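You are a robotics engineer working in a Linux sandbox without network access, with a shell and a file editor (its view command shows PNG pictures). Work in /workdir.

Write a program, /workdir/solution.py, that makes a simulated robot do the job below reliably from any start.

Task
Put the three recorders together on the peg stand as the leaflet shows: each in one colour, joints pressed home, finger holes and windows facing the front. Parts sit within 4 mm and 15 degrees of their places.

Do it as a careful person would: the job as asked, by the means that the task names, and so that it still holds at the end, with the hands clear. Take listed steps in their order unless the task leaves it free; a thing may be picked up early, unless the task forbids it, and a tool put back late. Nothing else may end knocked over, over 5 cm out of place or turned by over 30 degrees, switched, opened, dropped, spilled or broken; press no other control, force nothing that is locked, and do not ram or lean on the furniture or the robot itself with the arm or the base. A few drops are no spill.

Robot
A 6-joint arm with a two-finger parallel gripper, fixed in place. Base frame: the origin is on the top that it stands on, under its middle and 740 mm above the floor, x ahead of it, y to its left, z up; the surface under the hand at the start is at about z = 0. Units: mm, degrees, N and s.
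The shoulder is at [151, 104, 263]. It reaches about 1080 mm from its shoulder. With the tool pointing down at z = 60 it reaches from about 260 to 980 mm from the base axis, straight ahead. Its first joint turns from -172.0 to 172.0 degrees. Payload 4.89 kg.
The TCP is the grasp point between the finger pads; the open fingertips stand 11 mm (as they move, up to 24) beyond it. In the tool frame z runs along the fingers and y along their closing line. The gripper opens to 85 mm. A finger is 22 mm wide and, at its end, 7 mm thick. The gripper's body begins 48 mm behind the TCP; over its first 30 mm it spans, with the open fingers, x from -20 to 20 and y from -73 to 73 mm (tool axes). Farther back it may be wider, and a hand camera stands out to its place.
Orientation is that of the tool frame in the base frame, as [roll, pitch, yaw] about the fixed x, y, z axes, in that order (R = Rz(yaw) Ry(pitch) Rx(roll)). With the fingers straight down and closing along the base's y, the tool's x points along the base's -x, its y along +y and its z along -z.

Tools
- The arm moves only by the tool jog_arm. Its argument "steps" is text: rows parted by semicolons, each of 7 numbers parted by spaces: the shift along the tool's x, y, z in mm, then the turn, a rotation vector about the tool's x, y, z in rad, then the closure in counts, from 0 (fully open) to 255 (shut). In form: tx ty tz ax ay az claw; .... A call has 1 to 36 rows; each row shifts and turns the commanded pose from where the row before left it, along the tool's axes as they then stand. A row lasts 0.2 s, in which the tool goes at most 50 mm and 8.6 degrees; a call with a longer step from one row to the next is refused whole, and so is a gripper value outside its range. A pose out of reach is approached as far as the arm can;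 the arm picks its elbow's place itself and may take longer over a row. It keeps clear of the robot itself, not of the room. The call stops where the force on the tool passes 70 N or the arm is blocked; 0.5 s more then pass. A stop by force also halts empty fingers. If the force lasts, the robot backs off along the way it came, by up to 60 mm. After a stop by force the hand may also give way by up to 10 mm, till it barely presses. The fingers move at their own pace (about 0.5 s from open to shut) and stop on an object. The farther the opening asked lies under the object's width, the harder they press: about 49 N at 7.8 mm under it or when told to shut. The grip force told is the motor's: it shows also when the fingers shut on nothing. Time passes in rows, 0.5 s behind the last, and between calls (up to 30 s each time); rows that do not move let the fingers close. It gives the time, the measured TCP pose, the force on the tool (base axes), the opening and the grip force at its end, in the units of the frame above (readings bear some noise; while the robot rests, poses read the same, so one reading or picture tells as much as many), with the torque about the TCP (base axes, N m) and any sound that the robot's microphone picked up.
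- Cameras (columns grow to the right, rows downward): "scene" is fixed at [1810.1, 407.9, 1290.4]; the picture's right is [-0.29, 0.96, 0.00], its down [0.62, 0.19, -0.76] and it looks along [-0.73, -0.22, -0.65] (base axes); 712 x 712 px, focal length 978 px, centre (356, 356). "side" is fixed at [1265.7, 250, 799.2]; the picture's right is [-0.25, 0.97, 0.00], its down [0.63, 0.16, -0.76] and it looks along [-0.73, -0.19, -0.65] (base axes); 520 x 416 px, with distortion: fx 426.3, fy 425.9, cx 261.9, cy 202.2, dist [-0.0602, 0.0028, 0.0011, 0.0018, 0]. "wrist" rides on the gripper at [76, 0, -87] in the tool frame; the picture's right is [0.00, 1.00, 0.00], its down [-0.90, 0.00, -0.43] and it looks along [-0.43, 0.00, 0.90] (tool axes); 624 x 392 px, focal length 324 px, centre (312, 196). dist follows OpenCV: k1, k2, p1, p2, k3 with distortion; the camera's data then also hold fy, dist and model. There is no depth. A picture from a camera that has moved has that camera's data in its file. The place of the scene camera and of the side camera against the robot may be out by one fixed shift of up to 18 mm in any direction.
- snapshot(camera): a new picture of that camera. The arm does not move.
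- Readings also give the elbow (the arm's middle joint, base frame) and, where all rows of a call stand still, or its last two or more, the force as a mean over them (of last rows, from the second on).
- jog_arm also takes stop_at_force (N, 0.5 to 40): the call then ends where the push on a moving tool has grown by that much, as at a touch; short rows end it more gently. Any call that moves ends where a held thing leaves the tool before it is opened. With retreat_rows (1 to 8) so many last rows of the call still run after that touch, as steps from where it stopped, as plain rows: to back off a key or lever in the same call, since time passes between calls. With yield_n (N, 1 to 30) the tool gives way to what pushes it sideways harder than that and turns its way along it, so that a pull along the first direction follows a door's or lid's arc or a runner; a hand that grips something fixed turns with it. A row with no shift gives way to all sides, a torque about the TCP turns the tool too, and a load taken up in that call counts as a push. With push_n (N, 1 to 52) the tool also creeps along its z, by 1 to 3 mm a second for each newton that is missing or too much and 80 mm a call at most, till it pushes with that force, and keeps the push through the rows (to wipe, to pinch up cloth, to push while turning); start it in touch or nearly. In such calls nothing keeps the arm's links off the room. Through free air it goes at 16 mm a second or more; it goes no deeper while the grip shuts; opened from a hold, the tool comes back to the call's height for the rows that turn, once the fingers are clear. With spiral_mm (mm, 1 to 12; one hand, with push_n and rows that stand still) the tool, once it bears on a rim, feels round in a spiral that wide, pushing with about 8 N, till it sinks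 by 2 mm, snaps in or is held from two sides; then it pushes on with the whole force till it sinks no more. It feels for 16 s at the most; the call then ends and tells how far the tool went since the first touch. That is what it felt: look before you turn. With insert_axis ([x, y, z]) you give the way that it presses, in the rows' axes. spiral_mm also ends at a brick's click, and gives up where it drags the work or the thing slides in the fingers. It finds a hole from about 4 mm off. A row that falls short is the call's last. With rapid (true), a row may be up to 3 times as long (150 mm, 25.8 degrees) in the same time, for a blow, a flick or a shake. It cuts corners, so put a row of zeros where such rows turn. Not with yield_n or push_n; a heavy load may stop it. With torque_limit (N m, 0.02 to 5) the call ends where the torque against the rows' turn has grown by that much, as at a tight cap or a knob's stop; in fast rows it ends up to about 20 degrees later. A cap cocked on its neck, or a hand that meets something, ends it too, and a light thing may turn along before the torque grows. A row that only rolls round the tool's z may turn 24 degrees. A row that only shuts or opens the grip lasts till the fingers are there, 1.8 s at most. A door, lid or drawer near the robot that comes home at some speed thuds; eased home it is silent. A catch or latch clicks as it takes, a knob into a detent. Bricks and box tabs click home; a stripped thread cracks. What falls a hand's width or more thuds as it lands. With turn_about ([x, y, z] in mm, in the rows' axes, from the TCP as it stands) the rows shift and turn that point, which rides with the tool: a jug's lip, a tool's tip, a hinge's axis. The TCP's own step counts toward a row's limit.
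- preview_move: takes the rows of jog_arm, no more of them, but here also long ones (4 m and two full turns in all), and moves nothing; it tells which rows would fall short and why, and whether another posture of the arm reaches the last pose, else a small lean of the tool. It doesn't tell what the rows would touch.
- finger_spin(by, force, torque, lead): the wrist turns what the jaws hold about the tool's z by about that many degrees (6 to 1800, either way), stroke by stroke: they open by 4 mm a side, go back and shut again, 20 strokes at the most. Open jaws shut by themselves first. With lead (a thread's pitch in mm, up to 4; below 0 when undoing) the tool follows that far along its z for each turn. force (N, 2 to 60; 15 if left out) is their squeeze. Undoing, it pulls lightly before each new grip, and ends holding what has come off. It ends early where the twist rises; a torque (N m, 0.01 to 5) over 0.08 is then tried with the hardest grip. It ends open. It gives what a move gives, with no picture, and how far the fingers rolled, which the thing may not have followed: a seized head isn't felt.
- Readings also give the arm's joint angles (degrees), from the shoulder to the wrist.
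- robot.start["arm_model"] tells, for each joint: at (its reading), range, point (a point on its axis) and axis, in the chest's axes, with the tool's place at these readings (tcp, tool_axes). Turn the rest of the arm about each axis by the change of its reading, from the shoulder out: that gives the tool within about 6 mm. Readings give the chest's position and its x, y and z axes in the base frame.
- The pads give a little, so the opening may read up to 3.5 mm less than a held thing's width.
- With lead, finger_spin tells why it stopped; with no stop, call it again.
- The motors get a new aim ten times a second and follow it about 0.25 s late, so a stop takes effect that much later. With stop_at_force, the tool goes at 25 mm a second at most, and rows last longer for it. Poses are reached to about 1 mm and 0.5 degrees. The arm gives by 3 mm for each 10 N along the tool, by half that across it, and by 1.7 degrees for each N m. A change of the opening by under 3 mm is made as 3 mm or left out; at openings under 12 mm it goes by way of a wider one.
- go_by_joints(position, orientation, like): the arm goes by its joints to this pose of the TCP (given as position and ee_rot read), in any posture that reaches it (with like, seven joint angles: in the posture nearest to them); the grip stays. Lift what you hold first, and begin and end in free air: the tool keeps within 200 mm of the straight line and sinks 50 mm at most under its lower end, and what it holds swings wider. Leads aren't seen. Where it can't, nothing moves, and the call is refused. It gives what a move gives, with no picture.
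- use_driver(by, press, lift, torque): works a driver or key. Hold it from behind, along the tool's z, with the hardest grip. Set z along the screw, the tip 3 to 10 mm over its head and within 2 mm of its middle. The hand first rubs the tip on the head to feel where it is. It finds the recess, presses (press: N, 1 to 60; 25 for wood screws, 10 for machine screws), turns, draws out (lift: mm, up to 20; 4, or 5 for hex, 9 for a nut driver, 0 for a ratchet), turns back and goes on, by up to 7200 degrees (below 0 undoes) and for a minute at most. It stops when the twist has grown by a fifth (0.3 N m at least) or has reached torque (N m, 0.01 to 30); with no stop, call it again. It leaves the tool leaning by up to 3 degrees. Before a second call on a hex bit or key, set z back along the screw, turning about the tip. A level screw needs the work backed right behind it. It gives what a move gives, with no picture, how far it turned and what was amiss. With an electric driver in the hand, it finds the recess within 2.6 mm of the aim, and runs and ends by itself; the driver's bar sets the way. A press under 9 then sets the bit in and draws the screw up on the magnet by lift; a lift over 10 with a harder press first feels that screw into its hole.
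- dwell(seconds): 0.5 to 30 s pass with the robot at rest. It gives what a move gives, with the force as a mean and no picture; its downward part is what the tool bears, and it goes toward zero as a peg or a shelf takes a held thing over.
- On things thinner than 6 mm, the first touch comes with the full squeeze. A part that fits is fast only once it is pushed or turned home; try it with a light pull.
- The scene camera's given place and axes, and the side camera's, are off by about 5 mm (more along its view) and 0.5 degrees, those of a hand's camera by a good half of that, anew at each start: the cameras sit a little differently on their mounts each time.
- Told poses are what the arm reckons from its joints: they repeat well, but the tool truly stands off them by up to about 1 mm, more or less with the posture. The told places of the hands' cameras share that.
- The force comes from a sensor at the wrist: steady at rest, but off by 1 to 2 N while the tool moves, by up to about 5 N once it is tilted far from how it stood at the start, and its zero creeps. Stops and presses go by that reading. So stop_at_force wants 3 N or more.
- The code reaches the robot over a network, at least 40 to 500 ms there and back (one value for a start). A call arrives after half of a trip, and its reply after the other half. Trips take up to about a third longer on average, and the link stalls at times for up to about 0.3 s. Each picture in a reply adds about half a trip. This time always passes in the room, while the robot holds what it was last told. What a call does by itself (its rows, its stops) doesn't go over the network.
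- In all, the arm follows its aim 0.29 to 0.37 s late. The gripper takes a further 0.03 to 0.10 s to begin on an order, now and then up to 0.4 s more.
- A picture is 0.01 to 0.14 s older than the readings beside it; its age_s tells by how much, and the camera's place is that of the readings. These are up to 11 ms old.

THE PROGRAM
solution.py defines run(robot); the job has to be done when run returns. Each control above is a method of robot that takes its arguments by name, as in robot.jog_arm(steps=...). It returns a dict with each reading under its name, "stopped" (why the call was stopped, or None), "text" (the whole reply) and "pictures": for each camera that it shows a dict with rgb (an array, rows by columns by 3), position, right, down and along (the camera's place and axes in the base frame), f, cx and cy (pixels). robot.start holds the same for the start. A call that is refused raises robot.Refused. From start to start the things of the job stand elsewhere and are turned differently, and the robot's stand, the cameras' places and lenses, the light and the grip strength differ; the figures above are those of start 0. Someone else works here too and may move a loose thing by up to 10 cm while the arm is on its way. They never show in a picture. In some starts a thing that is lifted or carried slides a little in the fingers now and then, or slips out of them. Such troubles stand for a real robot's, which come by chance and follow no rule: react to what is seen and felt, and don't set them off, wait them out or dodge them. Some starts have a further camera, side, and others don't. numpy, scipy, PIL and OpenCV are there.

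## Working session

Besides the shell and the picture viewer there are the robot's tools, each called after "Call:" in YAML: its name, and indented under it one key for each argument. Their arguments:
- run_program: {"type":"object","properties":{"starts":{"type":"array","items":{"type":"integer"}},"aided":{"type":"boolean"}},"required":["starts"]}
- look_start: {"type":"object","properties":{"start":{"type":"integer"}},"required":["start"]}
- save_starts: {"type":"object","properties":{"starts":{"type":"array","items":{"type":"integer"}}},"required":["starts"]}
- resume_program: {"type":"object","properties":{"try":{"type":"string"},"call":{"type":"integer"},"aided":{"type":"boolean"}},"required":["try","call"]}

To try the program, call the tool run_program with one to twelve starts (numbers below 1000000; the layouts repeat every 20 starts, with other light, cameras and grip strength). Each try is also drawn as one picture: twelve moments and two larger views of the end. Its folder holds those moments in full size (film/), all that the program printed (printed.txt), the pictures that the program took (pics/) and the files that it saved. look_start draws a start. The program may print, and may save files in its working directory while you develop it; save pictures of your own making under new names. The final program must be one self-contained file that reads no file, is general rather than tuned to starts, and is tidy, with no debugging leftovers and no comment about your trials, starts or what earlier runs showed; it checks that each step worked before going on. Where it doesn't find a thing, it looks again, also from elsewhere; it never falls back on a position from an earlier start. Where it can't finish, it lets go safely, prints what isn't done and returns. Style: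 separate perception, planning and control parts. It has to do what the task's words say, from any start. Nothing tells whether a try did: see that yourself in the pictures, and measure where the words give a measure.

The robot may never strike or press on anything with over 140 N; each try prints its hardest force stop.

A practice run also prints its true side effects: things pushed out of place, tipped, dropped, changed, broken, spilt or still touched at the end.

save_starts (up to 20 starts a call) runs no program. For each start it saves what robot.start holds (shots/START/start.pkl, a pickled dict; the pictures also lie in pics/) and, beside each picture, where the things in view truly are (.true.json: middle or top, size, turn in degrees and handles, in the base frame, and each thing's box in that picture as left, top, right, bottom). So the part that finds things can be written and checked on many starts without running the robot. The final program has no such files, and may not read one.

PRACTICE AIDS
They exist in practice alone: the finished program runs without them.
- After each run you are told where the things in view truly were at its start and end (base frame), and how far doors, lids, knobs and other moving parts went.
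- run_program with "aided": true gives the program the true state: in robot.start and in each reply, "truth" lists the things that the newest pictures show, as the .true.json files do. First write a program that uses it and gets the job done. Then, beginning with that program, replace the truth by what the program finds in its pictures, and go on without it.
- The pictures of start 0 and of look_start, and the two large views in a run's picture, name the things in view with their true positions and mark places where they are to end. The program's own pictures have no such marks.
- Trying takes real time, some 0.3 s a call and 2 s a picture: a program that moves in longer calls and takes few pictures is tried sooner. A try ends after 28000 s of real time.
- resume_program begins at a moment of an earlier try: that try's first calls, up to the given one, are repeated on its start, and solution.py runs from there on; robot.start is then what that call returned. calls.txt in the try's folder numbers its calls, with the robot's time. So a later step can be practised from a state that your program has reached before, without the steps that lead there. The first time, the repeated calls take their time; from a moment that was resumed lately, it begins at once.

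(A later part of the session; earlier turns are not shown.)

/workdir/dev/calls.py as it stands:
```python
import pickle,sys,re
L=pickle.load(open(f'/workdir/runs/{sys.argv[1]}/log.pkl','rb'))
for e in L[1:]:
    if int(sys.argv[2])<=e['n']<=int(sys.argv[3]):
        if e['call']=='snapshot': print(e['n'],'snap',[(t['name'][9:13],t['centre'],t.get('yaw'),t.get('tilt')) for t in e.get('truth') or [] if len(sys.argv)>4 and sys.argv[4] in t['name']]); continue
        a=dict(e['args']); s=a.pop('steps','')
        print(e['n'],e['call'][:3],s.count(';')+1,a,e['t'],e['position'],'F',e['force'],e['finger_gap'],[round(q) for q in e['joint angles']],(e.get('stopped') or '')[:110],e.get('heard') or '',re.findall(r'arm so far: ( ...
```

```bash
cd /workdir/dev/src; cat 40_kinematics.py 44_planner.py
```

```text
# ======================================================================================
# Planning
# ======================================================================================


class Kinematics:
    """Closed-form kinematics of the arm in its elbow-up posture, from the robot's own model."""

    MOVING = [0, 1, 3, 4, 5, 6]

    def __init__(self, start):
        model = start["arm_model"]
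        point = np.array(model["point"], float)[self.MOVING]
        axis = np.array(model["axis"], float)[self.MOVING]
        tcp = np.array(model["tcp"], float)
        self.shoulder = point[0] + start["chest position"]
        self.upper = np.linalg.norm(np.cross(point[2] - point[1], axis[1]))
        self.fore = np.linalg.norm(np.cross(point[3] - point[2], axis[1]))
        self.side = (point[4] - point[0]) @ axis[1]
        self.wrist = abs((point[5] - point[4]) @ axis[4])
        self.tool = (tcp - point[4]) @ axis[5]
        limits = np.array(model["range"], float)[self.MOVING]
        self.low = np.maximum(limits[:, 0], [-109, -95, 8, -65, 18, -180])
        self.high = np.minimum(limits[:, 1], [75, 115, 158, 235, 162, 180])
        self.fence = []  # small balls that the shoulder and the upper arm must not touch

    def keep_off(self, balls):
        self.fence = balls[np.linalg.norm(balls[:, :3] - self.shoulder, axis=1) < 380.0]

    def shoulder_gap(self, pan, lift, balls):
        """The least gap between small balls and the shoulder's housing or the upper arm."""
        if not len(balls):
            return math.inf
        x, y, z = ((balls[:, :3] - self.shoulder) @ rotation(pan * UP) @ rotation([0.0, lift, 0.0])).T
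        housing = np.maximum(np.maximum(np.abs(x), np.abs(z)) - 60.0, np.abs(y - 104.0) - 104.0)
        return np.minimum(housing, np.hypot(np.hypot(x, y - 138.0), np.minimum(z, 0.0)) - 45.0).min()

    def joints(self, pose, spare=8.0):
        """Joint angles that reach the pose with this much to spare at the limits, or None."""
        z = pose[:3, 2]
        hub = pose[:3, 3] - self.tool * z - self.shoulder
        radius = math.hypot(hub[0], hub[1])
        if radius < self.side + 40.0:
            return None
        pan = heading(hub) - math.degrees(math.asin(self.side / radius))
        out, across = level(pan), level(pan + 90.0)
        link = unit(np.cross(z, across))
        a, b = (hub - self.wrist * link) @ out, hub[2] - self.wrist * link[2]
        cosine = (a * a + b * b - self.upper ** 2 - self.fore ** 2) / (2 * self.upper * self.fore)
        if abs(cosine) > 1.0:
            return None
        elbow = math.acos(cosine)
        lift = math.atan2(a, b) - math.atan2(self.fore * math.sin(elbow),
                                             self.upper + self.fore * cosine)
        pitch = math.degrees(lift + elbow - math.atan2(-link[2], link @ out))
        roll = math.degrees(math.atan2(link @ pose[:3, 1], -link @ pose[:3, 0]))
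        joints = np.array([pan, math.degrees(lift), math.degrees(elbow), wrap(pitch - 100) + 100,
                           angle_between(z, across), roll])
        off_post = joints[1] - 0.75 * pan + 49.0  # the elbow swings back toward the robot's post
        if min(*(joints - self.low), *(self.high - joints), off_post) <= spare:
            return None
        return joints if self.shoulder_gap(*joints[:2], self.fence) > spare - 4.0 else None

    def chain(self, joints):
        """The tool's pose, and the places of elbow, forearm's end and both wrist joints."""
        lift, elbow, pitch, swing = np.radians(joints[1:5])
        out, across = level(joints[0]), level(joints[0] + 90.0)
        knee = self.shoulder + self.upper * (math.sin(lift) * out + math.cos(lift) * UP)
        end = knee + self.fore * (math.sin(lift + elbow) * out + math.cos(lift + elbow) * UP)
        link = math.cos(lift + elbow - pitch) * out - math.sin(lift + elbow - pitch) * UP
        hub = end + self.side * across + self.wrist * link
        z = math.cos(swing) * across - math.sin(swing) * np.cross(link, across)
        pose = spun(make_pose(hub + self.tool * z, axes_from(z, -link)), joints[5])
        return pose, np.array([knee, end, end + self.side * across, hub])

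    def link_balls(self, joints):
        """Balls that fill the arm from the middle of its upper link to its wrist."""
        tool, (knee, end, bend, hub) = self.chain(joints)
        beside = bend - end
        links = [((self.shoulder + knee) / 2 + beside, knee + beside, 0.0, 60.0),
                 (knee, end, 0.0, 50.0), (end, bend, 15.0, 58.0), (bend, hub, 10.0, 52.0),
                 (hub, hub + 50.0 * tool[:3, 2], 10.0, 50.0)]
        return np.array([(*centre, radius) for first, last, overhang, radius in links
                         for centre in np.linspace(first - overhang * unit(last - first), last,
                                                   2 + int(np.linalg.norm(last - first) / 40))])

    def bearing(self, point):
        return heading(point - self.shoulder)

    def around(self, azimuth, radius, height):
        """A point in cylinder coordinates about the arm's first joint."""
        return np.append(self.shoulder[:2], height) + radius * level(azimuth)

    def within_reach(self, pose):
        """The pose, leant outward and drawn inward as far as the arm needs, or None."""
        out = level(self.bearing(pose[:3, 3]))
        for amount in range(0, 25, 3):
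            tried = make_pose(pose[:3, 3] - 4.0 * amount * out,
                              rotation(amount * np.cross(out, UP)) @ pose[:3, :3])
            if self.joints(tried) is not None:
                return tried
        return None

    def sweep(self, first, last):
        """Poses on the straight way in joint space between two sets of joint angles."""
        change = np.abs(last - first)
        count = max(1, math.ceil(max(change[:3].sum() / 3.0, change[3:].max() / 6.0)))
        return [self.chain(first + (last - first) * (i + 1) / count)[0] for i in range(count)]


class Planner:
    """Chooses viewpoints, grasps and routes that keep the arm clear of the things on the table."""

    def __init__(self, kinematics, scene):
        self.kinematics, self.scene = kinematics, scene
        self.blocked = []  # poses of the tool on the way to which the arm met something

    # ---- Clearances ----

    def _body(self, tool, gap, hold=None):
        """Balls on the corners of the hand and in the joint that it holds."""
        corners = apply(tool, hand_corners(gap))
        load = [] if hold is None else [hold.part.shape.balls(tool @ hold.offset)]
        return np.vstack([np.pad(corners, ((0, 0), (0, 1)))] + load)

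    def _hand_room(self, tool, boxes, balls):
        """The least gap between boxes that ride with the tool and any of these balls."""
        centres = apply(invert(tool), balls[:, :3])[:, None]
        outside = np.maximum(np.maximum(boxes[:, 0] - centres, centres - boxes[:, 1]), 0.0)
        return np.min(np.linalg.norm(outside, axis=2) - balls[:, 3:], initial=99.0)

    def risk(self, tool, obstacles):
        """A cost for reaching straight down to this pose; infinite where the arm would touch."""
        joints, body = self.kinematics.joints(tool), self._body(tool, AJAR)
        if joints is None or np.min(body[:, 2] - self.scene.ground(body[:, :3], 3.0)) < 2.5:
            return math.inf
        links = self.kinematics.link_balls(joints)
        swept = np.vstack([hand_boxes(AJAR), hand_boxes(34.0)[:4], hand_boxes(24.0)[:4]])
        room = min(self._hand_room(shifted(tool, rise * UP), swept, obstacles) for rise in (0, 15, 40))
        room = min(room, 0.5 * gaps_between(links, obstacles).min(),
                   0.5 * self.scene.card_gap(np.vstack([body, links])))
        if room < 1.5:
            return math.inf
        failures = sum(np.all(np.less(separation(tool, pose), 20.0)) for pose in self.blocked)
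        unseen = [max(0.0, 10.0 - self.scene.clearance(balls).min()) for balls in (body, links)]
        lowness = ramp(np.min(links[:, 2] - links[:, 3]), 200.0, 50.0)
        return (150.0 / min(room, 15.0) - 10.0 + 40.0 * failures
                + 0.4 * unseen[0] + (0.04 + 0.4 * lowness) * unseen[1])

    def headroom(self, tool, gap, hold, obstacles):
        """Below zero where this pose is not well above everything that is or may come near it."""
        joints, body = self.kinematics.joints(tool, spare=0.0), self._body(tool, gap, hold)
        if joints is None:
            return -math.inf
        links = self.kinematics.link_balls(joints)
        near = cdist(body[:, :2], obstacles[:, :2]) < 100.0
        tops = np.max(near * (obstacles[:, 2] + obstacles[:, 3]), axis=1, initial=STAND_SIZE[2])
        return min(np.min(body[:, 2] - body[:, 3] - tops) - 20.0,
                   self.scene.clearance(body).min() - 10.0,
                   self.scene.card_gap(np.vstack([body, links])) - 15.0,
                   np.min(gaps_between(links, obstacles), initial=99.0) - 15.0)

    # ---- Routes ----

    def above(self, tool, gap, hold=None):
        """The lowest pose straight over this one that has headroom, as far as the arm reaches."""
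        obstacles = self.scene.obstacles()
        while (self.headroom(tool, gap, hold, obstacles) < 0.0
               and self.kinematics.joints(shifted(tool, 10.0 * UP)) is not None):
            tool = shifted(tool, 10.0 * UP)
        return tool

    def route(self, start, goal, gap, hold):
        """Poses that lead up, across at the lowest height that has headroom, and down."""
        obstacles, ends = self.scene.obstacles(), [start, goal]
        best, most, lowest = None, -math.inf, min(start[2, 3], goal[2, 3])
        for height in np.arange(lowest, max(lowest + 1.0, 600.0), 20.0):
            for i, pose in enumerate((start, goal)):
                raised = self.kinematics.within_reach(shifted(pose, (height - pose[2, 3]) * UP))
                if raised is not None and height > pose[2, 3]:
                    ends[i] = raised
            first, last = (self.kinematics.joints(pose, spare=-8.0) for pose in ends)
            if first is None or last is None:
                continue
            across = ends[:1] + self.kinematics.sweep(first, last)
            room = min(self.headroom(pose, gap, hold, obstacles) for pose in across[::-2] + ends[:1])
            if room > most + 5.0 or room >= 0.0:
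                best, most = across + [goal], room
            if room >= 0.0:
                break
        return best

    # ---- Viewpoints ----

    def lookouts(self, pan):
        """Poses for looking down from all sides and from high up, with the shoulder at rest."""
        for roll in np.linspace(-147.0, 147.0, 7):
            pitch, swing = (54.0, 90.0) - 14.0 * level(roll)[:2]
            yield self.kinematics.chain(np.array([pan, 0.0, 62.0, pitch, swing, roll]))[0]

    def stations(self, first):
        """Places to look round: the given one, then others over the table, the nearest first."""
        bearing = self.kinematics.bearing(first)
        others = [self.kinematics.around(bearing + turn, radius, 0.0)
                  for turn in range(-70, 71, 35) for radius in (400.0, 720.0)]
        others.sort(key=lambda place: np.linalg.norm(place - first))
        return [first] + [place for place in others if np.linalg.norm((place - first)[:2]) > 150.0]

    def ring(self, centre, height, offset, count=5):
        """Poses all round a place on the table, with the camera looking in."""
        bearing = self.kinematics.bearing(centre)
        poses = []
        for azimuth in bearing + 166.0 + np.linspace(-140.0, 140.0, count):
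            wanted = make_pose(np.append(centre[:2], height) + offset * level(azimuth),
                               hand_down(azimuth))
            tries = (self.kinematics.within_reach(shifted(wanted, outward * level(bearing)))
                     for outward in (0, -40, 40, -80, 80, -120, 120, -180, 180))
            poses += itertools.islice((pose for pose in tries if pose is not None), 1)
        return poses

    def close_view(self, target, azimuth, part):
        """A pose from which the camera has a free sight of a joint from about this side, or None."""
        obstacles, others = self.scene.obstacles(), self.scene.joint_balls(part)
        others = others[np.linalg.norm(others[:, :2] - target[:2], axis=1) > 8.0] + [0, 0, 0, 6.0]
        ways = itertools.product((230, 280, 340, 420), (40, 50, 60), (0, 15, -15, 30, -30), (0, 15))
        for distance, elevation, side, tip in sorted(ways, key=lambda way: np.abs(way) @ (1, 5, 3, 2)):
            axes = hand_down(azimuth + side, 62.0 - elevation - tip)
            eye = target + distance * (math.cos(math.radians(elevation)) * level(azimuth + side)
                                       + math.sin(math.radians(elevation)) * UP)
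            tool = make_pose(eye - axes @ CAMERA, axes)
            if (self.kinematics.joints(tool) is not None and not hidden(target[None], eye, others)[0]
                    and self.headroom(tool, WIDE, None, obstacles) >= 0.0):
                return tool
        return None

    # ---- Grasps ----

    def mounting_grasp(self, part):
        """The best hold on a standing joint for taking it to its seat, or None."""
        obstacles, seat = self.scene.obstacles(part), self.scene.seat(part)
        beside = [obstacles[np.linalg.norm(obstacles[:, :2] - pose[:2, 3], axis=1) > 8.0]
                  for pose in (part.pose, seat)]
        best, least = None, math.inf
        for lean, azimuth in itertools.product((0, 12, -12, 24, -24, 36, -36), range(-180, 180, 6)):
            cost = (max(lean, -1.3 * lean) * (0.3 if part.shape is FOOT else 0.8)
                    + min(abs(azimuth), 60) / 15.0)
            if cost >= least:
                continue
            hold = Hold(part, invert(make_pose(part.shape.grip * UP, hand_down(azimuth, lean))))
            take, put = hold.tool_for(part.pose), hold.tool_for(seat)
            for tool, rise, price in ((take, 50, math.inf), (take, 150, 12.0), (put, 110, math.inf)):
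                if self.kinematics.joints(shifted(tool, rise * UP)) is None:
                    cost += price
            for tool, things in zip((take, put), beside):
                if cost < least:
                    cost += self.risk(tool, things)
            if cost < least:
                best, least = hold, cost
        return best

    def _slanting_hold(self, part, pose, slant, side, place, roll=0.0, height=12.0):
        """A hold on a lying joint: the fingers cross its bore at this place and under this angle."""
        frame = spun(make_pose(pose[:3, 3], axes_from(pose[:3, 2], UP)), roll)
        tool = frame @ make_pose([height, 0.0, place + height / math.tan(math.radians(slant))],
                                 hand_down(90 - 90 * side, side * slant))
        return Hold(part, invert(tool) @ pose)

    def _lying_grasp(self, part, obstacles, slant, side):
        """The cost of the best hold with this slant on a lying joint, and that hold."""
        length, own = part.shape.length, part.shape.balls(part.pose)
        best, least = None, math.inf
        for roll, height, place in itertools.product(
                (0, 8, -8, 16, -16), (12.0, 15.5, 19.0), np.arange(10.0, 0.75 * length, 4.0)):
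            cost = (0.2 * abs(roll) + 0.25 * abs(slant - 45) + 0.2 * (height - 12.0) ** 2
                    + (side < 0) * 2.0 + 0.15 * abs(place - 0.45 * length))
            if cost >= least:
                continue
            hold = self._slanting_hold(part, part.pose, slant, side, place, roll, height)
            tool = hold.tool_for(part.pose)
            if (self._hand_room(tool, hand_boxes(AJAR), own) > 4.0
                    and self.kinematics.joints(shifted(tool, 120.0 * UP)) is not None):
                cost += self.risk(tool, obstacles)
                if cost < least:
                    best, least = hold, cost
        return least, best

    def _lying_grasps(self, part, obstacles):
        return sorted((self._lying_grasp(part, obstacles, slant, side)
                       for slant in (35, 45, 55, 70, 90, 105, 120) for side in (1, -1)),
                      key=lambda grasp: grasp[0])

    def gets_harder(self, part):
        """Whether the growing recorders will be in the way of taking this lying joint."""
        now, later = (self._lying_grasps(part, obstacles)[0][0] for obstacles in
                      (self.scene.obstacles(part), self.scene.last_obstacles(part)))
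        return now + 10.0 < later

    def righting_grasp(self, part):
        """A hold on a lying joint for standing it up, else for laying it elsewhere; or None."""
        grasps = self._lying_grasps(part, self.scene.obstacles(part))
        for cost, hold in grasps:
            if cost < grasps[0][0] + 20.0 and self.standing_place(hold, part.middle) is not None:
                return hold
        return grasps[0][1]

    # ---- Cards in the shoulder's way ----

    def _swing_room(self, pose, pans):
        """The least gap that the shoulder leaves to a card with this pose as the arm swings."""
        rim = card_rim(pose)
        return min(self.kinematics.shoulder_gap(pan, lift, rim)
                   for pan in pans for lift in range(-30, 46, 15))

    def clear_place(self, card):
        """Where to slide a card that bars the arm from working round the stand, else None."""
        stand = self.scene.stand.pose
        bearing = 0.0 if stand is None else self.kinematics.bearing(stand[:3, 3])
        if self._swing_room(card.pose, bearing + np.arange(-65.0, 15.0, 3.0)) > 3.0:
            return None
        pose, along = card.pose, card.pose[:3, 1] * [1, 1, 0]
        outward = along * np.sign(along @ (pose[:3, 3] - self.kinematics.shoulder))
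        while self._swing_room(pose, range(-100, 50, 3)) < 8.0:
            pose = shifted(pose, 3.0 * outward)
        return pose

    def _pinch_room(self, card, tool, shift, others):
        """The least gap that the arm leaves to anything as it reaches for a card and slides it."""
        room = self._hand_room(tool, hand_boxes(AJAR), card_rim(card.pose))
        back = -PINCH_DEPTH * tool[:3, 2]
        for moved, away in itertools.product((0, shift), (0, back, back + 25 * UP, back + 50 * UP)):
            pose = shifted(tool, moved + away)
            joints = self.kinematics.joints(pose)
            if joints is None:
                return 0.0
            room = min(room, 0.5 * self._hand_room(pose, hand_boxes(AJAR), others),
                       0.5 * gaps_between(self.kinematics.link_balls(joints), others).min(initial=99.0))
        return room

    def card_grasp(self, card, shift):
        """A pose of the tool that pinches a card's upper edge and can go this far with it, or None."""
        others = np.vstack([self.scene.obstacles(), self.scene.card_rims(card)])
        best, least = None, math.inf
        for place, slant, side in itertools.product(range(-195, 196, 39), range(-75, 76, 15), (1, -1)):
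            axes = axes_from(-CARD_RISE, level(90.0 * side)) @ rotation([0.0, slant, 0.0])
            tool = card.pose @ make_pose(0.98 * CARD_RISE + place * level(90.0), axes)
            cost = abs(place) / 40.0 + abs(slant) / 10.0
            if cost < least:
                room = self._pinch_room(card, tool, shift, others)
                if room > 4.0 and cost + 200.0 / room < least:
                    best, least = tool, cost + 200.0 / room
        return best

    # ---- Places to leave a joint ----

    def _place(self, hold, then, rest, near):
        """A resting pose on the bare table that suits this hold and the next one, or None."""
        if apply(hold.tool_for(rest), hand_corners(AJAR))[:, 2].min() < 2.5:
            return None
        obstacles = self.scene.obstacles(hold.part)
        later = np.vstack([obstacles, self.scene.last_obstacles(hold.part)])
        wanted = 70.0 if rest[2, 2] > 0.9 else 50.0 + 0.5 * hold.part.shape.length
        places = []
        for place, room in self.scene.space.bare_places(0.65 * wanted):
            room = min(room, cdist(place[None, :2], obstacles[:, :2]).min() - 25.0)
            if room > 0.65 * wanted and self.scene.ground(place, 0.6 * wanted) == 0.0:
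                radius = np.linalg.norm((place - self.kinematics.shoulder)[:2])
                places.append((0.02 * np.linalg.norm((place - near)[:2]) + 0.4 * max(0, wanted - room)
                               + 0.05 * max(0, abs(radius - 570) - 130), place))
        best, least = None, 40.0
        for detour, place in sorted(places, key=lambda item: item[0]):
            for turn in range(0, 360, 20) if detour + 1.0 < least else ():
                pose, cost = spun(make_pose(place), turn) @ rest, detour
                for tool, things in ((hold.tool_for(pose), obstacles), (then.tool_for(pose), later)):
                    usable = cost < least and self.kinematics.joints(shifted(tool, 150.0 * UP)) is not None
                    cost += self.risk(tool, things) if usable else math.inf
                if cost < least:
                    best, least = pose, cost
        return best

    def standing_place(self, hold, near):
        from_above = Hold(hold.part, invert(make_pose(hold.part.shape.grip * UP, hand_down(0.0))))
        return self._place(hold, from_above, np.eye(4), near)

    def lying_place(self, hold, near):
        """Where to lay the held joint so that a slanting hold can then stand it up, or None."""
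        shape, fingers = hold.part.shape, hold.offset[2, :3]
        axes = axes_from(level(0.0), UP) @ axes_from(UP, 0.01 * level(0.0) - fingers).T
        rest = make_pose([-0.5 * shape.length, 0.0, shape.radius + 2.0], axes)
        slanting = self._slanting_hold(hold.part, rest, 45, 1, 0.5 * shape.length, height=15.0)
        return self._place(hold, slanting, rest, near)


class MouthSearch:
    """Chooses where to offer a held joint to its seat next, from where it has met the rim."""

    def __init__(self, tool):
        steps = np.arange(-9.0, 9.1, 0.5)
        self.offsets = np.array([(x, y, 0.0) for x in steps for y in steps])
        across = self.offsets @ tool[:3, 1]  # in this direction the pads leave little doubt
        self.chance = np.exp(-np.hypot(np.linalg.norm(self.offsets, axis=1) / 2.5, across / 2.5))

    def best(self):
        return self.offsets[np.argmax(self.chance)]

    def miss(self, offset, hint):
        """It met the rim at this offset; hint points toward the mouth, as far as the hand felt."""
        ways = self.offsets - offset
        self.chance *= (0.01 + ramp(np.linalg.norm(ways, axis=1), 0.7, 1.8)) * np.exp(unit(ways) @ hint)
```

```bash
cd /workdir/dev/src; cat 50_control.py; sed -n 1,230p 60_job.py
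```

```text
# ======================================================================================
# Control
# ======================================================================================


class Setback(Exception):
    """A step did not work out; it may work after a new look."""


class Impasse(Setback):
    """A step did not work out, and doing it again will not help."""


class Arm:
    """Moves the tool through poses and keeps the newest readings."""

    STIFFNESS = 2.3  # N for each mm that the aim lies beyond a rigid thing

    def __init__(self, robot):
        self.robot, self.reading = robot, robot.start
        self.aim, self.claw = self.pose, 0
        self.snapped = False  # a snap has been heard since the fingers last shut

    @property
    def pose(self):
        axes = Rotation.from_euler("xyz", self.reading["ee_rot"], degrees=True).as_matrix()
        return make_pose(self.reading["position"], axes)

    @property
    def joints(self):
        return np.array(self.reading["joint angles"])[Kinematics.MOVING]

    @property
    def gap(self):
        return float(self.reading["finger_gap"])

    @property
    def push(self):
        """The force with which the tool bears down, plus the sensor's drift."""
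        return float(self.reading["force"][2])

    @property
    def wrench(self):
        """Force and torque (N mm) on the tool, plus the sensor's drift."""
        return np.array([self.reading["force"], np.multiply(self.reading["ft_torque"], 1000.0)])

    def touch_point(self, unloaded, height):
        """Where at this height the push acts that has come on top of an unloaded wrench."""
        force, torque = self.wrench - unloaded
        under = (height - self.pose[2, 3]) * UP
        aside = np.cross(UP, torque - np.cross(under, force)) / max(force[2], 5.0)
        return self.pose[:3, 3] + under + aside

    @property
    def holding(self):
        return self.claw == 255 and self.gap > 10.0

    def weigh(self):
        """The push, read at rest."""
        self.reading = self.robot.dwell(seconds=0.5)
        return self.push

    def picture(self):
        return self.robot.snapshot(camera="wrist")["pictures"]["wrist"]

    def _jog(self, poses, **options):
        """One row to each pose; tells whether all were run without a stop."""
        for first in range(0, len(poses), 36):
            batch = poses[first:first + 36]
            steps = [np.append((invert(a) @ b)[:3, 3], np.radians(turn_between(a, b)))
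                     for a, b in zip([self.aim] + batch, batch)]
            rows = [" ".join(f"{value:.5f}" for value in step) + f" {self.claw}" for step in steps]
            self.reading = self.robot.jog_arm(steps="; ".join(rows), **options)
            self.snapped |= "snap" in str(self.reading.get("heard"))
            if self.reading["stopped"]:
                self.aim = self.pose
                return False
            self.aim = batch[-1]
        return True

    def follow(self, waypoints, step=40.0):
        """Go through free air from one pose to the next."""
        poses = []
        for waypoint in waypoints:
            poses += line(poses[-1] if poses else self.aim, waypoint, step)
        if not self._jog(poses + poses[-1:]):
            raise Setback(f"the arm was stopped ({self.reading['stopped']})")
        distance, angle = separation(self.pose, self.aim)
        if distance > 2.5 or angle > 1.0:
            self.aim = self.pose
        if distance > 15.0 or angle > 5.0:
            raise Setback("the arm fell short of its aim")

    def settle(self, goal):
        """Go straight to a pose in free air, and make up for what the arm stays off it sideways."""
        self.follow([goal], step=25.0)
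        for _ in range(3):
            if np.linalg.norm((self.pose - goal)[:2, 3]) < 0.5 and separation(self.pose, goal)[1] < 0.3:
                break
            self.aim = self.pose
            self.follow([goal])

    def feel(self, shift, force, step=2.0):
        """Go this far, or until the push has grown by this force; tells whether it did."""
        return not self._jog(line(self.aim, shifted(self.aim, shift), step), stop_at_force=force)

    def lower(self, depth, force, step=2.0):
        return self.feel(-depth * UP, force, step)

    def bear_down(self, depth):
        """Lower the aim while the tool is in touch (or raise it, for a depth below zero)."""
        poses = line(self.aim, shifted(self.aim, -depth * UP), 4.0)
        self._jog(poses + poses[-1:])

    def ease_off(self, unloaded):
        """Raise the aim until the tool barely bears down; it never pulls."""
        for _ in range(4):
            if self.push - unloaded > 5.0:
                self.bear_down((2.5 + unloaded - self.push) / (1.25 * self.STIFFNESS))

    def open(self, gap):
        claw = max(round(3.0 * (WIDE - gap)), 0)
        if claw != self.claw:
            self.claw = claw
            self._jog([self.aim] * 2)

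    def shut(self):
        self.claw, self.snapped = 255, False
        self._jog([self.aim] * 2)


# ======================================================================================
# The job
# ======================================================================================

ATTEMPTS = 7
PROBES = 14        # further places at which a joint that met the rim of its seat is offered
TURN_LIMIT = 9.0   # a recorder with a joint whose front is off by more is turned right
SHIFT_LIMIT = 2.8  # a joint that is farther off its seat is set right


class Job:
    def __init__(self, robot):
        self.arm = Arm(robot)
        self.scene = Scene()
        self.kinematics = Kinematics(robot.start)
        self.planner = Planner(self.kinematics, self.scene)
        self.troubles = (Setback, robot.Refused)
        self.lookouts = list(self.planner.lookouts(self.arm.joints[0]))
        self.hold = None

    # ---- Going and looking ----

    def go(self, goal):
        route = self.planner.route(self.arm.aim, goal, self.arm.gap, self.hold)
        if route is None:
            raise Setback("no route leads there")
        self.arm.follow(route)

    def reaches(self, viewpoint):
        """Try to go to a viewpoint; tells whether the camera got there."""
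        if viewpoint is None:
            return False
        try:
            self.go(viewpoint)
        except self.troubles:
            return False
        return True

    def look(self):
        view = View(self.arm.picture(), self.scene.mount, self.arm.pose, self.arm.gap)
        self.scene.take_in(view)
        return view

    def look_around(self, centre, height, offset, count=5):
        """Go round a place, beginning at the nearer end of the ring, and yield the pictures."""
        poses = self.planner.ring(centre, height, offset, count)
        ways = [abs(self.kinematics.joints(pose) - self.arm.joints).max() for pose in poses]
        for pose in poses if ways[:1] < ways[-1:] else reversed(poses):
            if self.reaches(self.planner.above(pose, self.arm.gap, self.hold)):
                yield self.look()

    def overview(self):
        """Look for cards from where the arm first stood, without swinging its shoulder."""
        self.arm.open(WIDE)
        self.scene.views = []
        for pose in self.lookouts:
            self.go(pose)
            self.look()
        self.scene.find_cards(self.kinematics.shoulder)
        self.kinematics.keep_off(self.scene.card_rims())

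    def find_stand(self, near):
        for place in self.planner.stations(near):
            if any(view.dots >= 2 for view in self.look_around(place, 440.0, 0.0, 4)):
                return
        raise Setback("the peg stand is nowhere to be seen")

    def examine(self, centres, height=390.0):
        """Look at places from all sides, for boards, joints and free space."""
        self.arm.open(WIDE)
        views = [view for centre in centres for view in self.look_around(centre, height, height / 3)]
        for centre in centres:
            self.scene.find_boards(centre, 300.0)
        self.scene.find_joints(centres)
        for view in views:
            self.scene.carve(view)

    def survey(self):
        scene = self.scene
        self.find_stand(self.arm.pose[:3, 3])
        views = list(self.look_around(scene.stand.pose[:3, 3], 400.0, 100.0))
        if sum(view.dots >= 2 for view in views) < 2:
            raise Setback("the peg stand does not show well")
        centre = scene.stand.pose[:3, 3]
        scene.space = FreeSpace(centre, views)
        scene.find_boards(centre, 620.0)
        if not scene.cards:
            scene.find_cards(self.kinematics.shoulder)
        examined = [centre]
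        for spare in self.planner.stations(centre)[:7]:
            if scene.missing():
                boards = [pose[:3, 3] for pose in scene.boards
                          if cdist([pose[:3, 3]], examined).min() > 100.0]
                places = sorted(boards, key=self.kinematics.bearing) or [spare]
                self.examine(places)
                examined += places
        for view in views:
            scene.carve(view)

    def search(self, part):
        """Find a joint anew: from close by where it was last seen, then farther and farther off."""
        scene = self.scene
        part.lose()
        scene.views = []
        first = (scene.stand.pose[:3, 3] if part.last_seen is None else part.last_seen) * [1, 1, 0]
        stations = self.planner.stations(first)
        for places, height in (([first], 240.0), (stations, 390.0), (stations[:5], 300.0)):
            for place in places:
                self.examine([place], height)
                if part.pose is not None:
                    return
        raise Impasse("it is nowhere to be seen")

    def find_front(self, part):
        """Look at a standing joint from the likeliest sides; tells whether its holes showed."""
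        target = part.pose[:3, 3] + part.shape.marks[0][0] * UP
        untried = np.ones(len(FRONT_ANGLES), bool)
        while not part.front_known:
            promise = front_promise(part.evidence)
            if not untried.any():
                part.pose = spun(make_pose(part.pose[:3, 3]), FRONT_ANGLES[np.argmax(promise)])
                return False
            azimuth = FRONT_ANGLES[untried][np.argmax(promise[untried])]
            untried &= np.abs(wrap(FRONT_ANGLES - azimuth)) > 25.0
            if self.reaches(self.planner.close_view(target, azimuth, part)):
                self.confirm(part)
        return True

    def confirm(self, part):
        """Check in a new picture that a loose joint is where it was, and refine its pose."""
        sight = self.scene.sight if part.upright else self.scene.sight_lying
        pose = sight(part, self.look())
        if pose is None:
            part.lose()
            raise Setback("it is no longer where it was")
        part.pose = pose

    # ---- Making room for the shoulder ----

    def slide(self, card, goal):
        """Pinch a card by its upper edge and draw it over the table to this place."""
        arm, shift = self.arm, (goal - card.pose)[:3, 3] * [1, 1, 0]
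        tool = self.planner.card_grasp(card, shift)
        if tool is None:
            raise Setback("the hand cannot take it")
        back = -PINCH_DEPTH * tool[:3, 2]
        self.go(self.planner.above(shifted(tool, back), arm.gap))
        arm.open(AJAR)
        arm.follow([shifted(tool, back)], step=20.0)
        try:
            if arm.feel(-back, 5.0, step=5.0):
                raise Setback("the hand met something on its way to it")
            arm.shut()
            stuck = arm.feel(shift, 15.0, step=4.0)
            card.pose = shifted(card.pose, (arm.pose - tool)[:3, 3] * [1, 1, 0])
            self.kinematics.keep_off(self.scene.card_rims())
            if stuck:
                raise Setback("it does not slide")
        finally:
            arm.open(AJAR)
            arm.follow([shifted(arm.aim, back)], step=15.0)

    def arrange_cards(self, goal_of):
        """Slide cards to their goals until pictures show none that has one; gives those left."""
        for rounds_left in (3, 2, 1, 0):
            self.overview()
            goals = {card: goal_of(card) for card in self.scene.cards}
            amiss = [card for card, goal in goals.items() if goal is not None]
            if not amiss or not rounds_left:
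                return amiss
            for card in amiss:
                card.home = card.pose if card.home is None else card.home
                self.attempt(functools.partial(self.slide, goal=goals[card]), card, tries=1)

    def make_room(self):
        """Move cards out of the shoulder's way. One that stays there is light and will yield."""
        stayed = self.arrange_cards(self.planner.clear_place)
        self.kinematics.keep_off(self.scene.card_rims(*stayed))

    def put_cards_back(self):
        if any(card.home is not None for card in self.scene.cards):
            self.arrange_cards(lambda card: card.home if card.astray else None)

    # ---- Taking and leaving ----

    def approach(self, hold):
        """Bring the open fingers over a loose joint, with a look from high up and one from near."""
        part, planned = hold.part, hold.part.pose
        self.go(self.planner.above(hold.tool_for(planned), WIDE))
        self.arm.open(AJAR)
        for _ in range(2):
            self.confirm(part)
            if separation(part.pose, planned)[1] > 15.0:
                raise Setback("it is turned otherwise than it seemed")
            self.arm.follow([shifted(hold.tool_for(part.pose), hold.rise * UP)], step=25.0)

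    def grip(self, hold):
        """From straight above: reach down round the joint and shut the fingers on it."""
        part, arm = hold.part, self.arm
        tool = hold.tool_for(part.pose)
        arm.settle(shifted(tool, hold.rise * UP))
        if arm.lower(hold.rise, 6.0, step=5.0):
            self.planner.blocked.append(tool)
            raise Setback("the hand met something on its way down")
        arm.shut()
        self.scene.views = []
        if not 16.0 < arm.gap < 2 * part.shape.radius + 3.0:
            raise Setback("the fingers did not close on it")
        self.hold = Hold(part, centred(invert(arm.pose) @ part.pose), part.pose)

    def take(self, hold):
        part, arm = hold.part, self.arm
        self.approach(hold)
        unloaded = arm.weigh()
        try:
            self.grip(hold)
        finally:
            part.lose()
        arm.follow([shifted(arm.aim, 8.0 * UP)], step=4.0)
        if unloaded - arm.weigh() > 3.0:
            arm.follow([shifted(arm.aim, -8.0 * UP)], step=4.0)
            self.hold = None
            raise Setback("something else comes up with it")
        arm.follow([shifted(arm.aim, 37.0 * UP)], step=12.0)

    def hover(self, pose):
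        """Bring the held joint over a pose and see how it sits in the fingers."""
        self.go(self.planner.above(self.hold.tool_for(pose), self.arm.gap, self.hold))
        view = self.look()
        if not self.arm.holding:
```

```bash
cd /workdir/dev/src; sed -n 230,460p 60_job.py; cat 20_models.py
```

```text
        if not self.arm.holding:
            raise Setback("it slipped out of the fingers")
        self.scene.sight_held(self.hold, view)
        return view

    def release(self, unloaded):
        """Let go of a joint that rests on something, and rise clear of it."""
        hold, arm = self.hold, self.arm
        arm.ease_off(unloaded)
        hold.part.pose = arm.pose @ hold.offset
        self.hold, self.scene.views = None, []
        arm.open(AJAR)
        arm.follow([shifted(arm.aim, hold.rise * UP)], step=15.0)

    def put_down(self):
        """Leave the held joint on the bare table, standing if it can; else where it came from."""
        hold, arm = self.hold, self.arm
        pose = self.planner.standing_place(hold, hold.part.last_seen)
        if pose is None:
            pose = self.planner.lying_place(hold, hold.part.last_seen)
        if pose is None:
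            pose = hold.origin
        self.hover(pose)
        arm.settle(shifted(hold.tool_for(pose), 25.0 * UP))
        unloaded = arm.push
        if not arm.lower(40.0, 3.5, step=1.5) or not arm.holding:
            raise Setback("it did not meet the table")
        self.release(unloaded)
        hold.part.pose = pose

    def stand_up(self, part):
        """See to it that the joint is found and stands upright."""
        if self.hold is not None:
            self.put_down()
        for _ in range(3):
            if part.pose is None or not part.upright:
                self.search(part)
            if part.upright:
                return
            hold = self.planner.righting_grasp(part)
            if hold is None:
                raise Setback("it lies where the hand cannot take it")
            self.take(hold)
            self.put_down()
        raise Setback("it does not stay upright")

    def fetch(self, part):
        self.stand_up(part)
        front_known = self.find_front(part)
        hold = self.planner.mounting_grasp(part)
        if hold is None:
            raise Setback("it stands where the hand cannot take it")
        self.take(hold)
        if not front_known:
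            raise Setback("it has to stand elsewhere for its holes to show")
        self.hold.fits_seat = True

    # ---- Fitting ----

    def shortfall(self):
        """How far the held joint still is above its place, unless it has slid in the fingers."""
        return (self.arm.pose @ self.hold.offset)[2, 3] - self.hold.part.shape.home

    def enters(self, unloaded, force):
        """With the held joint in touch: whether it is in its seat's mouth or a push gets it in."""
        entered = max(self.hold.part.shape.travel - 3.0, self.shortfall() - 4.5)
        for _ in range(8):
            if self.shortfall() < entered or self.arm.push - unloaded > force:
                break
            self.arm.bear_down(2.5)
        return self.shortfall() < entered

    def line_up(self):
        """Bring the held joint over its seat, and see there that the stand has not moved."""
        hold, scene = self.hold, self.scene
        if not self.hover(scene.seat(hold.part)).dots:
            self.find_stand(scene.stand.pose[:3, 3])
        if np.linalg.norm((hold.tool_for(scene.seat(hold.part)) - self.arm.pose)[:2, 3]) > 8.0:
            self.hover(scene.seat(hold.part))

    def engage(self):
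        """Set the held joint into the mouth of its seat; gives the push read while unloaded.

        Where it meets the rim, it is lifted and set down a little aside, so that nothing is dragged.
        """
        hold, arm, shape = self.hold, self.arm, self.hold.part.shape
        seat, search = self.scene.seat(hold.part), MouthSearch(arm.pose)
        start = max(shape.travel, PEG_TOP - shape.home) + 25.0
        hold.misses += 1
        for force in [20.0] + [9.0] * PROBES:
            arm.settle(shifted(hold.tool_for(seat), search.best() + start * UP))
            unloaded, wrench = arm.push, arm.wrench
            if not arm.lower(start - shape.travel + 14.0, 4.0) or not arm.holding:
                raise Setback("it did not meet its seat")
            if self.enters(unloaded, force):
                return unloaded
            end = (arm.pose @ hold.offset)[:3, 3]
            lever = arm.touch_point(wrench, end[2]) - end
            hint = 1.5 * lever / max(np.linalg.norm(lever), 9.0)
            search.miss((end - seat[:3, 3]) * [1, 1, 0], -hint if shape is MIDDLE else hint)
            start = self.shortfall() + 6.0
            arm.follow([shifted(arm.pose, 6.0 * UP)])
        raise Setback("it did not enter its seat")

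    def press_home(self, unloaded):
        """Push the held joint down until it snaps in or will go no farther, and let go of it."""
        arm, part = self.arm, self.hold.part
        if not part.felt_home:
            arm.lower(max(self.shortfall(), 1.0), 25.0, step=5.0)
        for _ in range(40):
            part.felt_home |= arm.snapped
            firm = part.shape.firm if self.shortfall() < 2.0 else 58.0
            if part.felt_home or arm.push - unloaded > firm or not arm.holding:
                break
            arm.bear_down(3.0)
        part.mounted = True
        self.release(unloaded)
        part.pose = self.scene.seat(part)

    def inspect(self, part):
        """A mounted joint's shift off its seat and its turn off the front, as far as they show."""
        target = self.scene.seat(part)[:3, 3] + part.shape.marks[0][0] * UP
        shift = None
        for side in (0, 30, -30):
            front = heading(self.scene.stand.pose[:3, 0])
            if self.reaches(self.planner.close_view(target, front + side, part)):
                seen, turn = self.scene.sight_mounted(part, self.look())
                shift = shift if seen is None else seen
                if turn is not None:
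                    return shift, turn
        return shift, None

    def true_up(self, part):
        """Look at a newly mounted joint and those under it; press, right and turn what is amiss."""
        for _ in range(3):
            shifts, turns = zip(*[self.inspect(joint) for joint in self.scene.below(part) + [part]])
            if shifts[-1] is None and not part.felt_home:
                part.lose()
                raise Setback("it does not show on the stand")
            shift = np.zeros(3) if shifts[-1] is None else shifts[-1]
            turns = [turn for turn in turns if turn is not None] or [0.0]
            twist = -(max(turns) + min(turns)) / 2 * (np.abs(turns).max() > TURN_LIMIT)
            if np.linalg.norm(shift) < SHIFT_LIMIT and abs(twist) < 3.0:
                return
            seat = self.scene.seat(part)
            part.pose = shifted(seat, shift)
            hold = self.planner.mounting_grasp(part)
            if hold is None:
                return
            self.go(self.planner.above(hold.tool_for(part.pose), self.arm.gap))
            self.arm.open(AJAR)
            unloaded = self.arm.push
            self.grip(hold)
            self.arm.follow([self.hold.tool_for(spun(shifted(seat, shift * UP), twist))])
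            self.press_home(unloaded)

    def mount(self, part):
        hold = self.hold
        if not part.mounted:
            if hold is None or hold.part is not part or not hold.fits_seat or hold.misses > 1:
                self.fetch(part)
            self.line_up()
            self.press_home(self.engage())
        self.true_up(part)

    # ---- The whole ----

    def recover(self):
        """After a setback: rise out of any touch, and note a joint that has left the fingers."""
        arm = self.arm
        if self.hold is not None and not arm.holding:
            self.hold.part.last_seen = arm.pose[:3, 3]
            self.hold = None
        with contextlib.suppress(*self.troubles):
            if self.hold is None:
                arm.open(max(AJAR, arm.gap))
            arm.follow([self.planner.above(arm.aim, arm.gap, self.hold)], step=15.0)

    def attempt(self, step, *parts, tries=ATTEMPTS):
        """Do a step, going back to it after setbacks; tells whether it was done."""
        for _ in range(tries):
            try:
                step(*parts)
                return True
            except Exception as trouble:
                print(*parts, trouble, sep=": ")
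                self.recover()
                if isinstance(trouble, Impasse):
                    break
        return False

    def assemble(self):
        scene = self.scene
        self.attempt(self.make_room, tries=2)
        if not self.attempt(self.survey):
            return
        for shape in SHAPES:
            for part in scene.parts if shape is not FOOT else ():
                if part.pose is not None and not part.upright and self.planner.gets_harder(part):
                    self.attempt(self.stand_up, part)
            ready = [part for part in scene.parts if part.shape is shape
                     and all(lower.mounted for lower in scene.below(part))]
            for part in sorted(ready, key=lambda part: part.pose is None or not part.upright):
                self.attempt(self.mount, part)

    def finish(self):
        """Leave whatever is still held, take the hand away and tell what is not done."""
        if self.hold is not None:
            self.attempt(lambda: self.hold is None or self.put_down())
        self.attempt(self.put_cards_back, tries=2)
        rise = max(480.0 - self.arm.aim[2, 3], 0.0)
        self.reaches(self.kinematics.within_reach(shifted(self.arm.aim, rise * UP)))
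        for part in self.scene.parts:
            if not part.mounted:
                print(f"Not done: the {part} is not on the stand.")
        for card in self.scene.cards:
            if card.astray:
                print(f"Not done: a {card} is not back in its place.")


def run(robot):
    job = Job(robot)
    job.attempt(job.assemble, tries=1)
    job.finish()
# ======================================================================================
# Models of the things and of the hand
# ======================================================================================

COLOURS = ("red", "ivory", "blue")

# The stand's frame lies on the table under its middle, with x toward the front.
STAND_SIZE = np.array([110.0, 290.0, 23.0])
PEG_PITCH, PEG_X, PEG_TOP, PEG_RADIUS = 95.0, -8.0, 98.0, 3.5
DOT_X, DOT_RADIUS = 24.0, 8.4
BOARD_SIZE = np.array([190.0, 125.0, 12.0])
BOARD_PINS = [(x, y) for x in (-70.0, 0.0, 70.0) for y in (-37.5, 37.5)]
PIN_TOP, PIN_RADIUS = 42.0, 3.0
# The leaflet and cards like it lean back. A card's frame lies in the middle of its lower edge.
CARD_WIDTH, CARD_RISE = 420.0, np.array([-152.0, 0.0, 265.0])
CARD_LIFTS = (0.0, 76.0)  # that edge rests on the table or is raised on a foot
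WIDE, AJAR = 85.0, 46.0  # openings of the gripper: for looking, and for reaching round a joint
CAMERA = np.array([76.0, 0.0, -87.0])  # the wrist camera's place in the tool's frame
PINCH_DEPTH = 42.0  # how far the hand goes in to pinch a card, from where it is clear of it
PALM = 48.0      # how far the gripper's body lies behind the TCP
CEILING = 360.0  # nothing on the table is taller


@dataclass(eq=False)
class Shape:
    """A recorder joint: z runs up its bore from the lower end, x points to its front."""

    name: str
    sections: np.ndarray  # rows: z, half depth (x), half width (y), offset to the front
    marks: list           # dark holes and windows: z, angle, half height, half width, is round
    bore: float           # radius of the opening in the top
    home: float           # height of the lower end over the table, once pressed home
    travel: float         # how far it overlaps what it is pushed onto
    grip: float           # height of the TCP on the joint, when it is held from above
    firm: float           # the push under which it is home even if no snap is heard

    def __post_init__(self):
        self.sections = np.array([s if len(s) == 4 else (s[0], s[1], s[1], 0.0)
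                                  for s in self.sections], float)
        self.length = self.sections[-1, 0]
        self.radius = self.sections[:, 2].max()
        around = np.linspace(0.0, 2 * np.pi, 28, endpoint=False)
        z, depth, width, offset = (column[:, None] for column in self.sections.T)
        self.rings = np.stack([offset + depth * np.cos(around), width * np.sin(around),
                               z + 0.0 * around], -1)

    def radius_at(self, z):
        return np.interp(z, self.sections[:, 0], self.sections[:, 2])

    def spine(self, spacing, inset=0.0):
        z = np.linspace(inset, self.length - inset, math.ceil(self.length / spacing) + 1)
        return np.outer(z, UP)

    def balls(self, pose):
        """Rows of x, y, z and radius that together fill the joint at this pose."""
        spine = self.spine(7.0, inset=6.0)
        return np.column_stack([apply(pose, spine), self.radius_at(spine[:, 2])])


FOOT = Shape("foot",
             [(0, 15.1), (3, 15.1), (8, 13.3), (15, 11.0), (35, 11.2), (41, 13.9), (57, 14.0),
              (62, 13.0)],
             [(27.0, 14.5, 3.1, 3.1, True), (27.0, -18.5, 2.2, 2.2, True)],
             bore=8.8, home=23.0, travel=75.0, grip=54.0, firm=20.0)
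MIDDLE = Shape("middle",
               [(0, 7.8), (14.9, 8.2), (15, 10.8), (150, 12.0), (150.1, 9.8), (168, 9.5)],
               [(z, 0.0, 3.0, 3.0, True) for z in (49.5, 68.6, 88.5, 108.5, 127.6)]
               + [(31.0, 15.0, 2.1, 2.1, True), (31.0, -15.0, 1.7, 1.7, True),
                  (139.5, 180.0, 2.7, 2.7, True)],
               bore=5.8, home=70.0, travel=15.0, grip=122.0, firm=55.0)
HEAD = Shape("head",
             [(0, 14.2), (4, 15.6), (19, 15.6), (27, 13.1), (84, 12.5), (90, 15.3), (96, 15.2),
              (99, 13.4, 13.6, 0.2), (110, 7.8, 11.7, 4.5), (120, 4.6, 9.7, 6.0),
              (128, 2.7, 8.0, 6.5)],
             [(78.4, 0.0, 3.6, 5.0, False)],
             bore=0.0, home=220.0, travel=18.0, grip=82.0, firm=55.0)
SHAPES = (FOOT, MIDDLE, HEAD)


@dataclass(eq=False)
class Part:
    shape: Shape
    colour: str
    pose: np.ndarray = None       # None while it is not known where the joint is
    last_seen: np.ndarray = None
    evidence: np.ndarray = 0.0    # for the heading of its front, summed over pictures
    front_known: bool = False
    mounted: bool = False         # it has been put on its seat
    felt_home: bool = False       # the hand felt it go all the way in

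    def __str__(self):
        return f"{self.colour} {self.shape.name} joint"

    @property
    def middle(self):
        return apply(self.pose, 0.5 * self.shape.length * UP)

    @property
    def upright(self):
        return self.pose[2, 2] > 0.9

    def lose(self):
        if self.pose is not None:
            self.last_seen = self.middle
        self.pose, self.evidence = None, 0.0
        self.front_known = self.mounted = self.felt_home = False


@dataclass(eq=False)
class Card:
    pose: np.ndarray
    home: np.ndarray = None  # where it belongs, while it has been moved out of the arm's way

    def __str__(self):
        return "card beside the robot"

    @property
    def astray(self):
        return self.home is not None and separation(self.pose, self.home)[0] > 10.0


@dataclass
class Hold:
    """A joint between the fingers, with its pose in the tool's frame."""

    part: Part
    offset: np.ndarray
    origin: np.ndarray = None  # the joint's pose when it was taken
    fits_seat: bool = False    # the hold was chosen for taking the joint to the stand
    misses: int = 0            # how often the joint has failed to go into its seat

    @property
    def rise(self):
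        """How far the tool has to go up for the fingers to be clear of the joint."""
        if not self.part.upright:
            return 45.0
        return self.part.shape.length - invert(self.offset)[2, 3] + 35.0

    def tool_for(self, pose):
        """The pose of the tool that has the joint at this pose."""
        return pose @ invert(self.offset)


def centred(offset):
    """A joint's pose in the tool's frame once the pads have drawn it into their middle."""
    flat = np.array([1.0, 0.0, 1.0])
    return make_pose(flat * offset[:3, 3], axes_from(flat * offset[:3, 2], offset[:3, 0]))


def slab(size):
    """The lower and the upper rim of a flat box that lies on the table."""
    rim = np.array([(1, 1), (1, -1), (-1, -1), (-1, 1)]) * size[:2] / 2
    return np.array([[(x, y, z) for x, y in rim] for z in (0.0, size[2])])


def card_points(rows, columns, width=CARD_WIDTH):
    """A grid of points on a card, from its lower edge to its upper one."""
    across = np.linspace(-0.5, 0.5, columns)[:, None] * [0.0, width, 0.0]
    return np.linspace(0.0, 1.0, rows)[:, None, None] * CARD_RISE + across


def card_rim(pose):
    """Small balls along the sides and the upper edge of a card."""
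    points = card_points(31, 29)
    rim = apply(pose, np.vstack([points[:, 0], points[-1], points[:, -1]]))
    return np.pad(rim, ((0, 0), (0, 1)), constant_values=1.5)


def finger_tip(gap):
    """How far the fingertips stand beyond the TCP at this opening."""
    return math.sqrt(57.15 ** 2 - (gap / 2 - 5.4) ** 2) - 32.7


@functools.lru_cache(maxsize=32)
def hand_boxes(gap):
    """Boxes (low and high corner, tool axes) round the hand; the first four are the fingers."""
    g, tip = gap / 2, finger_tip(gap)
    paired = [(11.0, g, g + 7.5, tip - 6, tip),
              (12.5, g, g + 12.5, tip - 42, tip - 6),
              (15.0, g - 2, g + 24, tip - 50, tip - 37),
              (15.0, g - 2, min(g + 37, 74), tip - 62, tip - 42),
              (20.0, 0.0, min(g + 48, 74), -66.0, -PALM),
              (20.0, 0.0, 72.0, -108.0, -62.0)]
    boxes = []
    for half, inner, outer, back, front in paired:
        boxes.append([(-half, inner, back), (half, outer, front)])
        boxes.append([(-half, -outer, back), (half, -inner, front)])
    boxes += [[(-38, -16, -215), (38, 16, -95)], [(-16, -38, -215), (16, 38, -95)],
              [(-29, -29, -215), (29, 29, -95)], [(-50, -19, -124), (-25, 19, -82)],
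              [(30, -12, -132), (75, 12, -102)], [(66, -22, -118), (99, 22, -85)]]
    return np.array(boxes, float)


@functools.lru_cache(maxsize=32)
def hand_corners(gap):
    return np.vstack([box_corners(low, high) for low, high in hand_boxes(gap)])
```

```bash
cd /workdir/dev; python calls.py 024_start21 0 8 | cut -c1-600; head -8 ../runs/024_start21/calls.txt | cut -c1-600
```

```text
1 jog 21 {} 4.5 [53.8, -484.1, 613.6] F [-0.8, -0.1, 0.9] 85.1 [-103, 0, 0, 66, 70, 97, -144]   []
2 jog 2 {} 5.5 [53.8, -484.2, 613.4] F [-1.1, 0.0, 0.9] 85.1 [-103, 0, 0, 66, 70, 97, -144]   []
3 jog 5 {} 6.6 [53.8, -484.2, 613.5] F [-1.3, -0.3, 1.1] 85.1 [-103, 0, 0, 66, 70, 97, -144]   []
4 jog 2 {} 7.7 [53.8, -484.2, 613.5] F [-1.1, 0.3, 0.8] 85.1 [-103, 0, 0, 66, 70, 97, -144]   []
5 jog 26 {} 13.6 [50.7, -760.0, 440.6] F [-0.7, 0.3, 0.6] 85.1 [-101, 39, 0, 38, 77, 90, -136]   []
6 snap []
7 jog 19 {} 18.3 [50.8, -759.5, 439.9] F [-0.3, 0.3, 0.4] 85.1 [-101, 38, 0, 39, 78, 90, -43]   []
8 snap []
1 4.5 s jog_arm
2 5.5 s jog_arm
3 6.6 s jog_arm
4 7.7 s jog_arm
5 13.6 s jog_arm
6 13.7 s snapshot
7 18.3 s jog_arm
8 18.4 s snapshot
```

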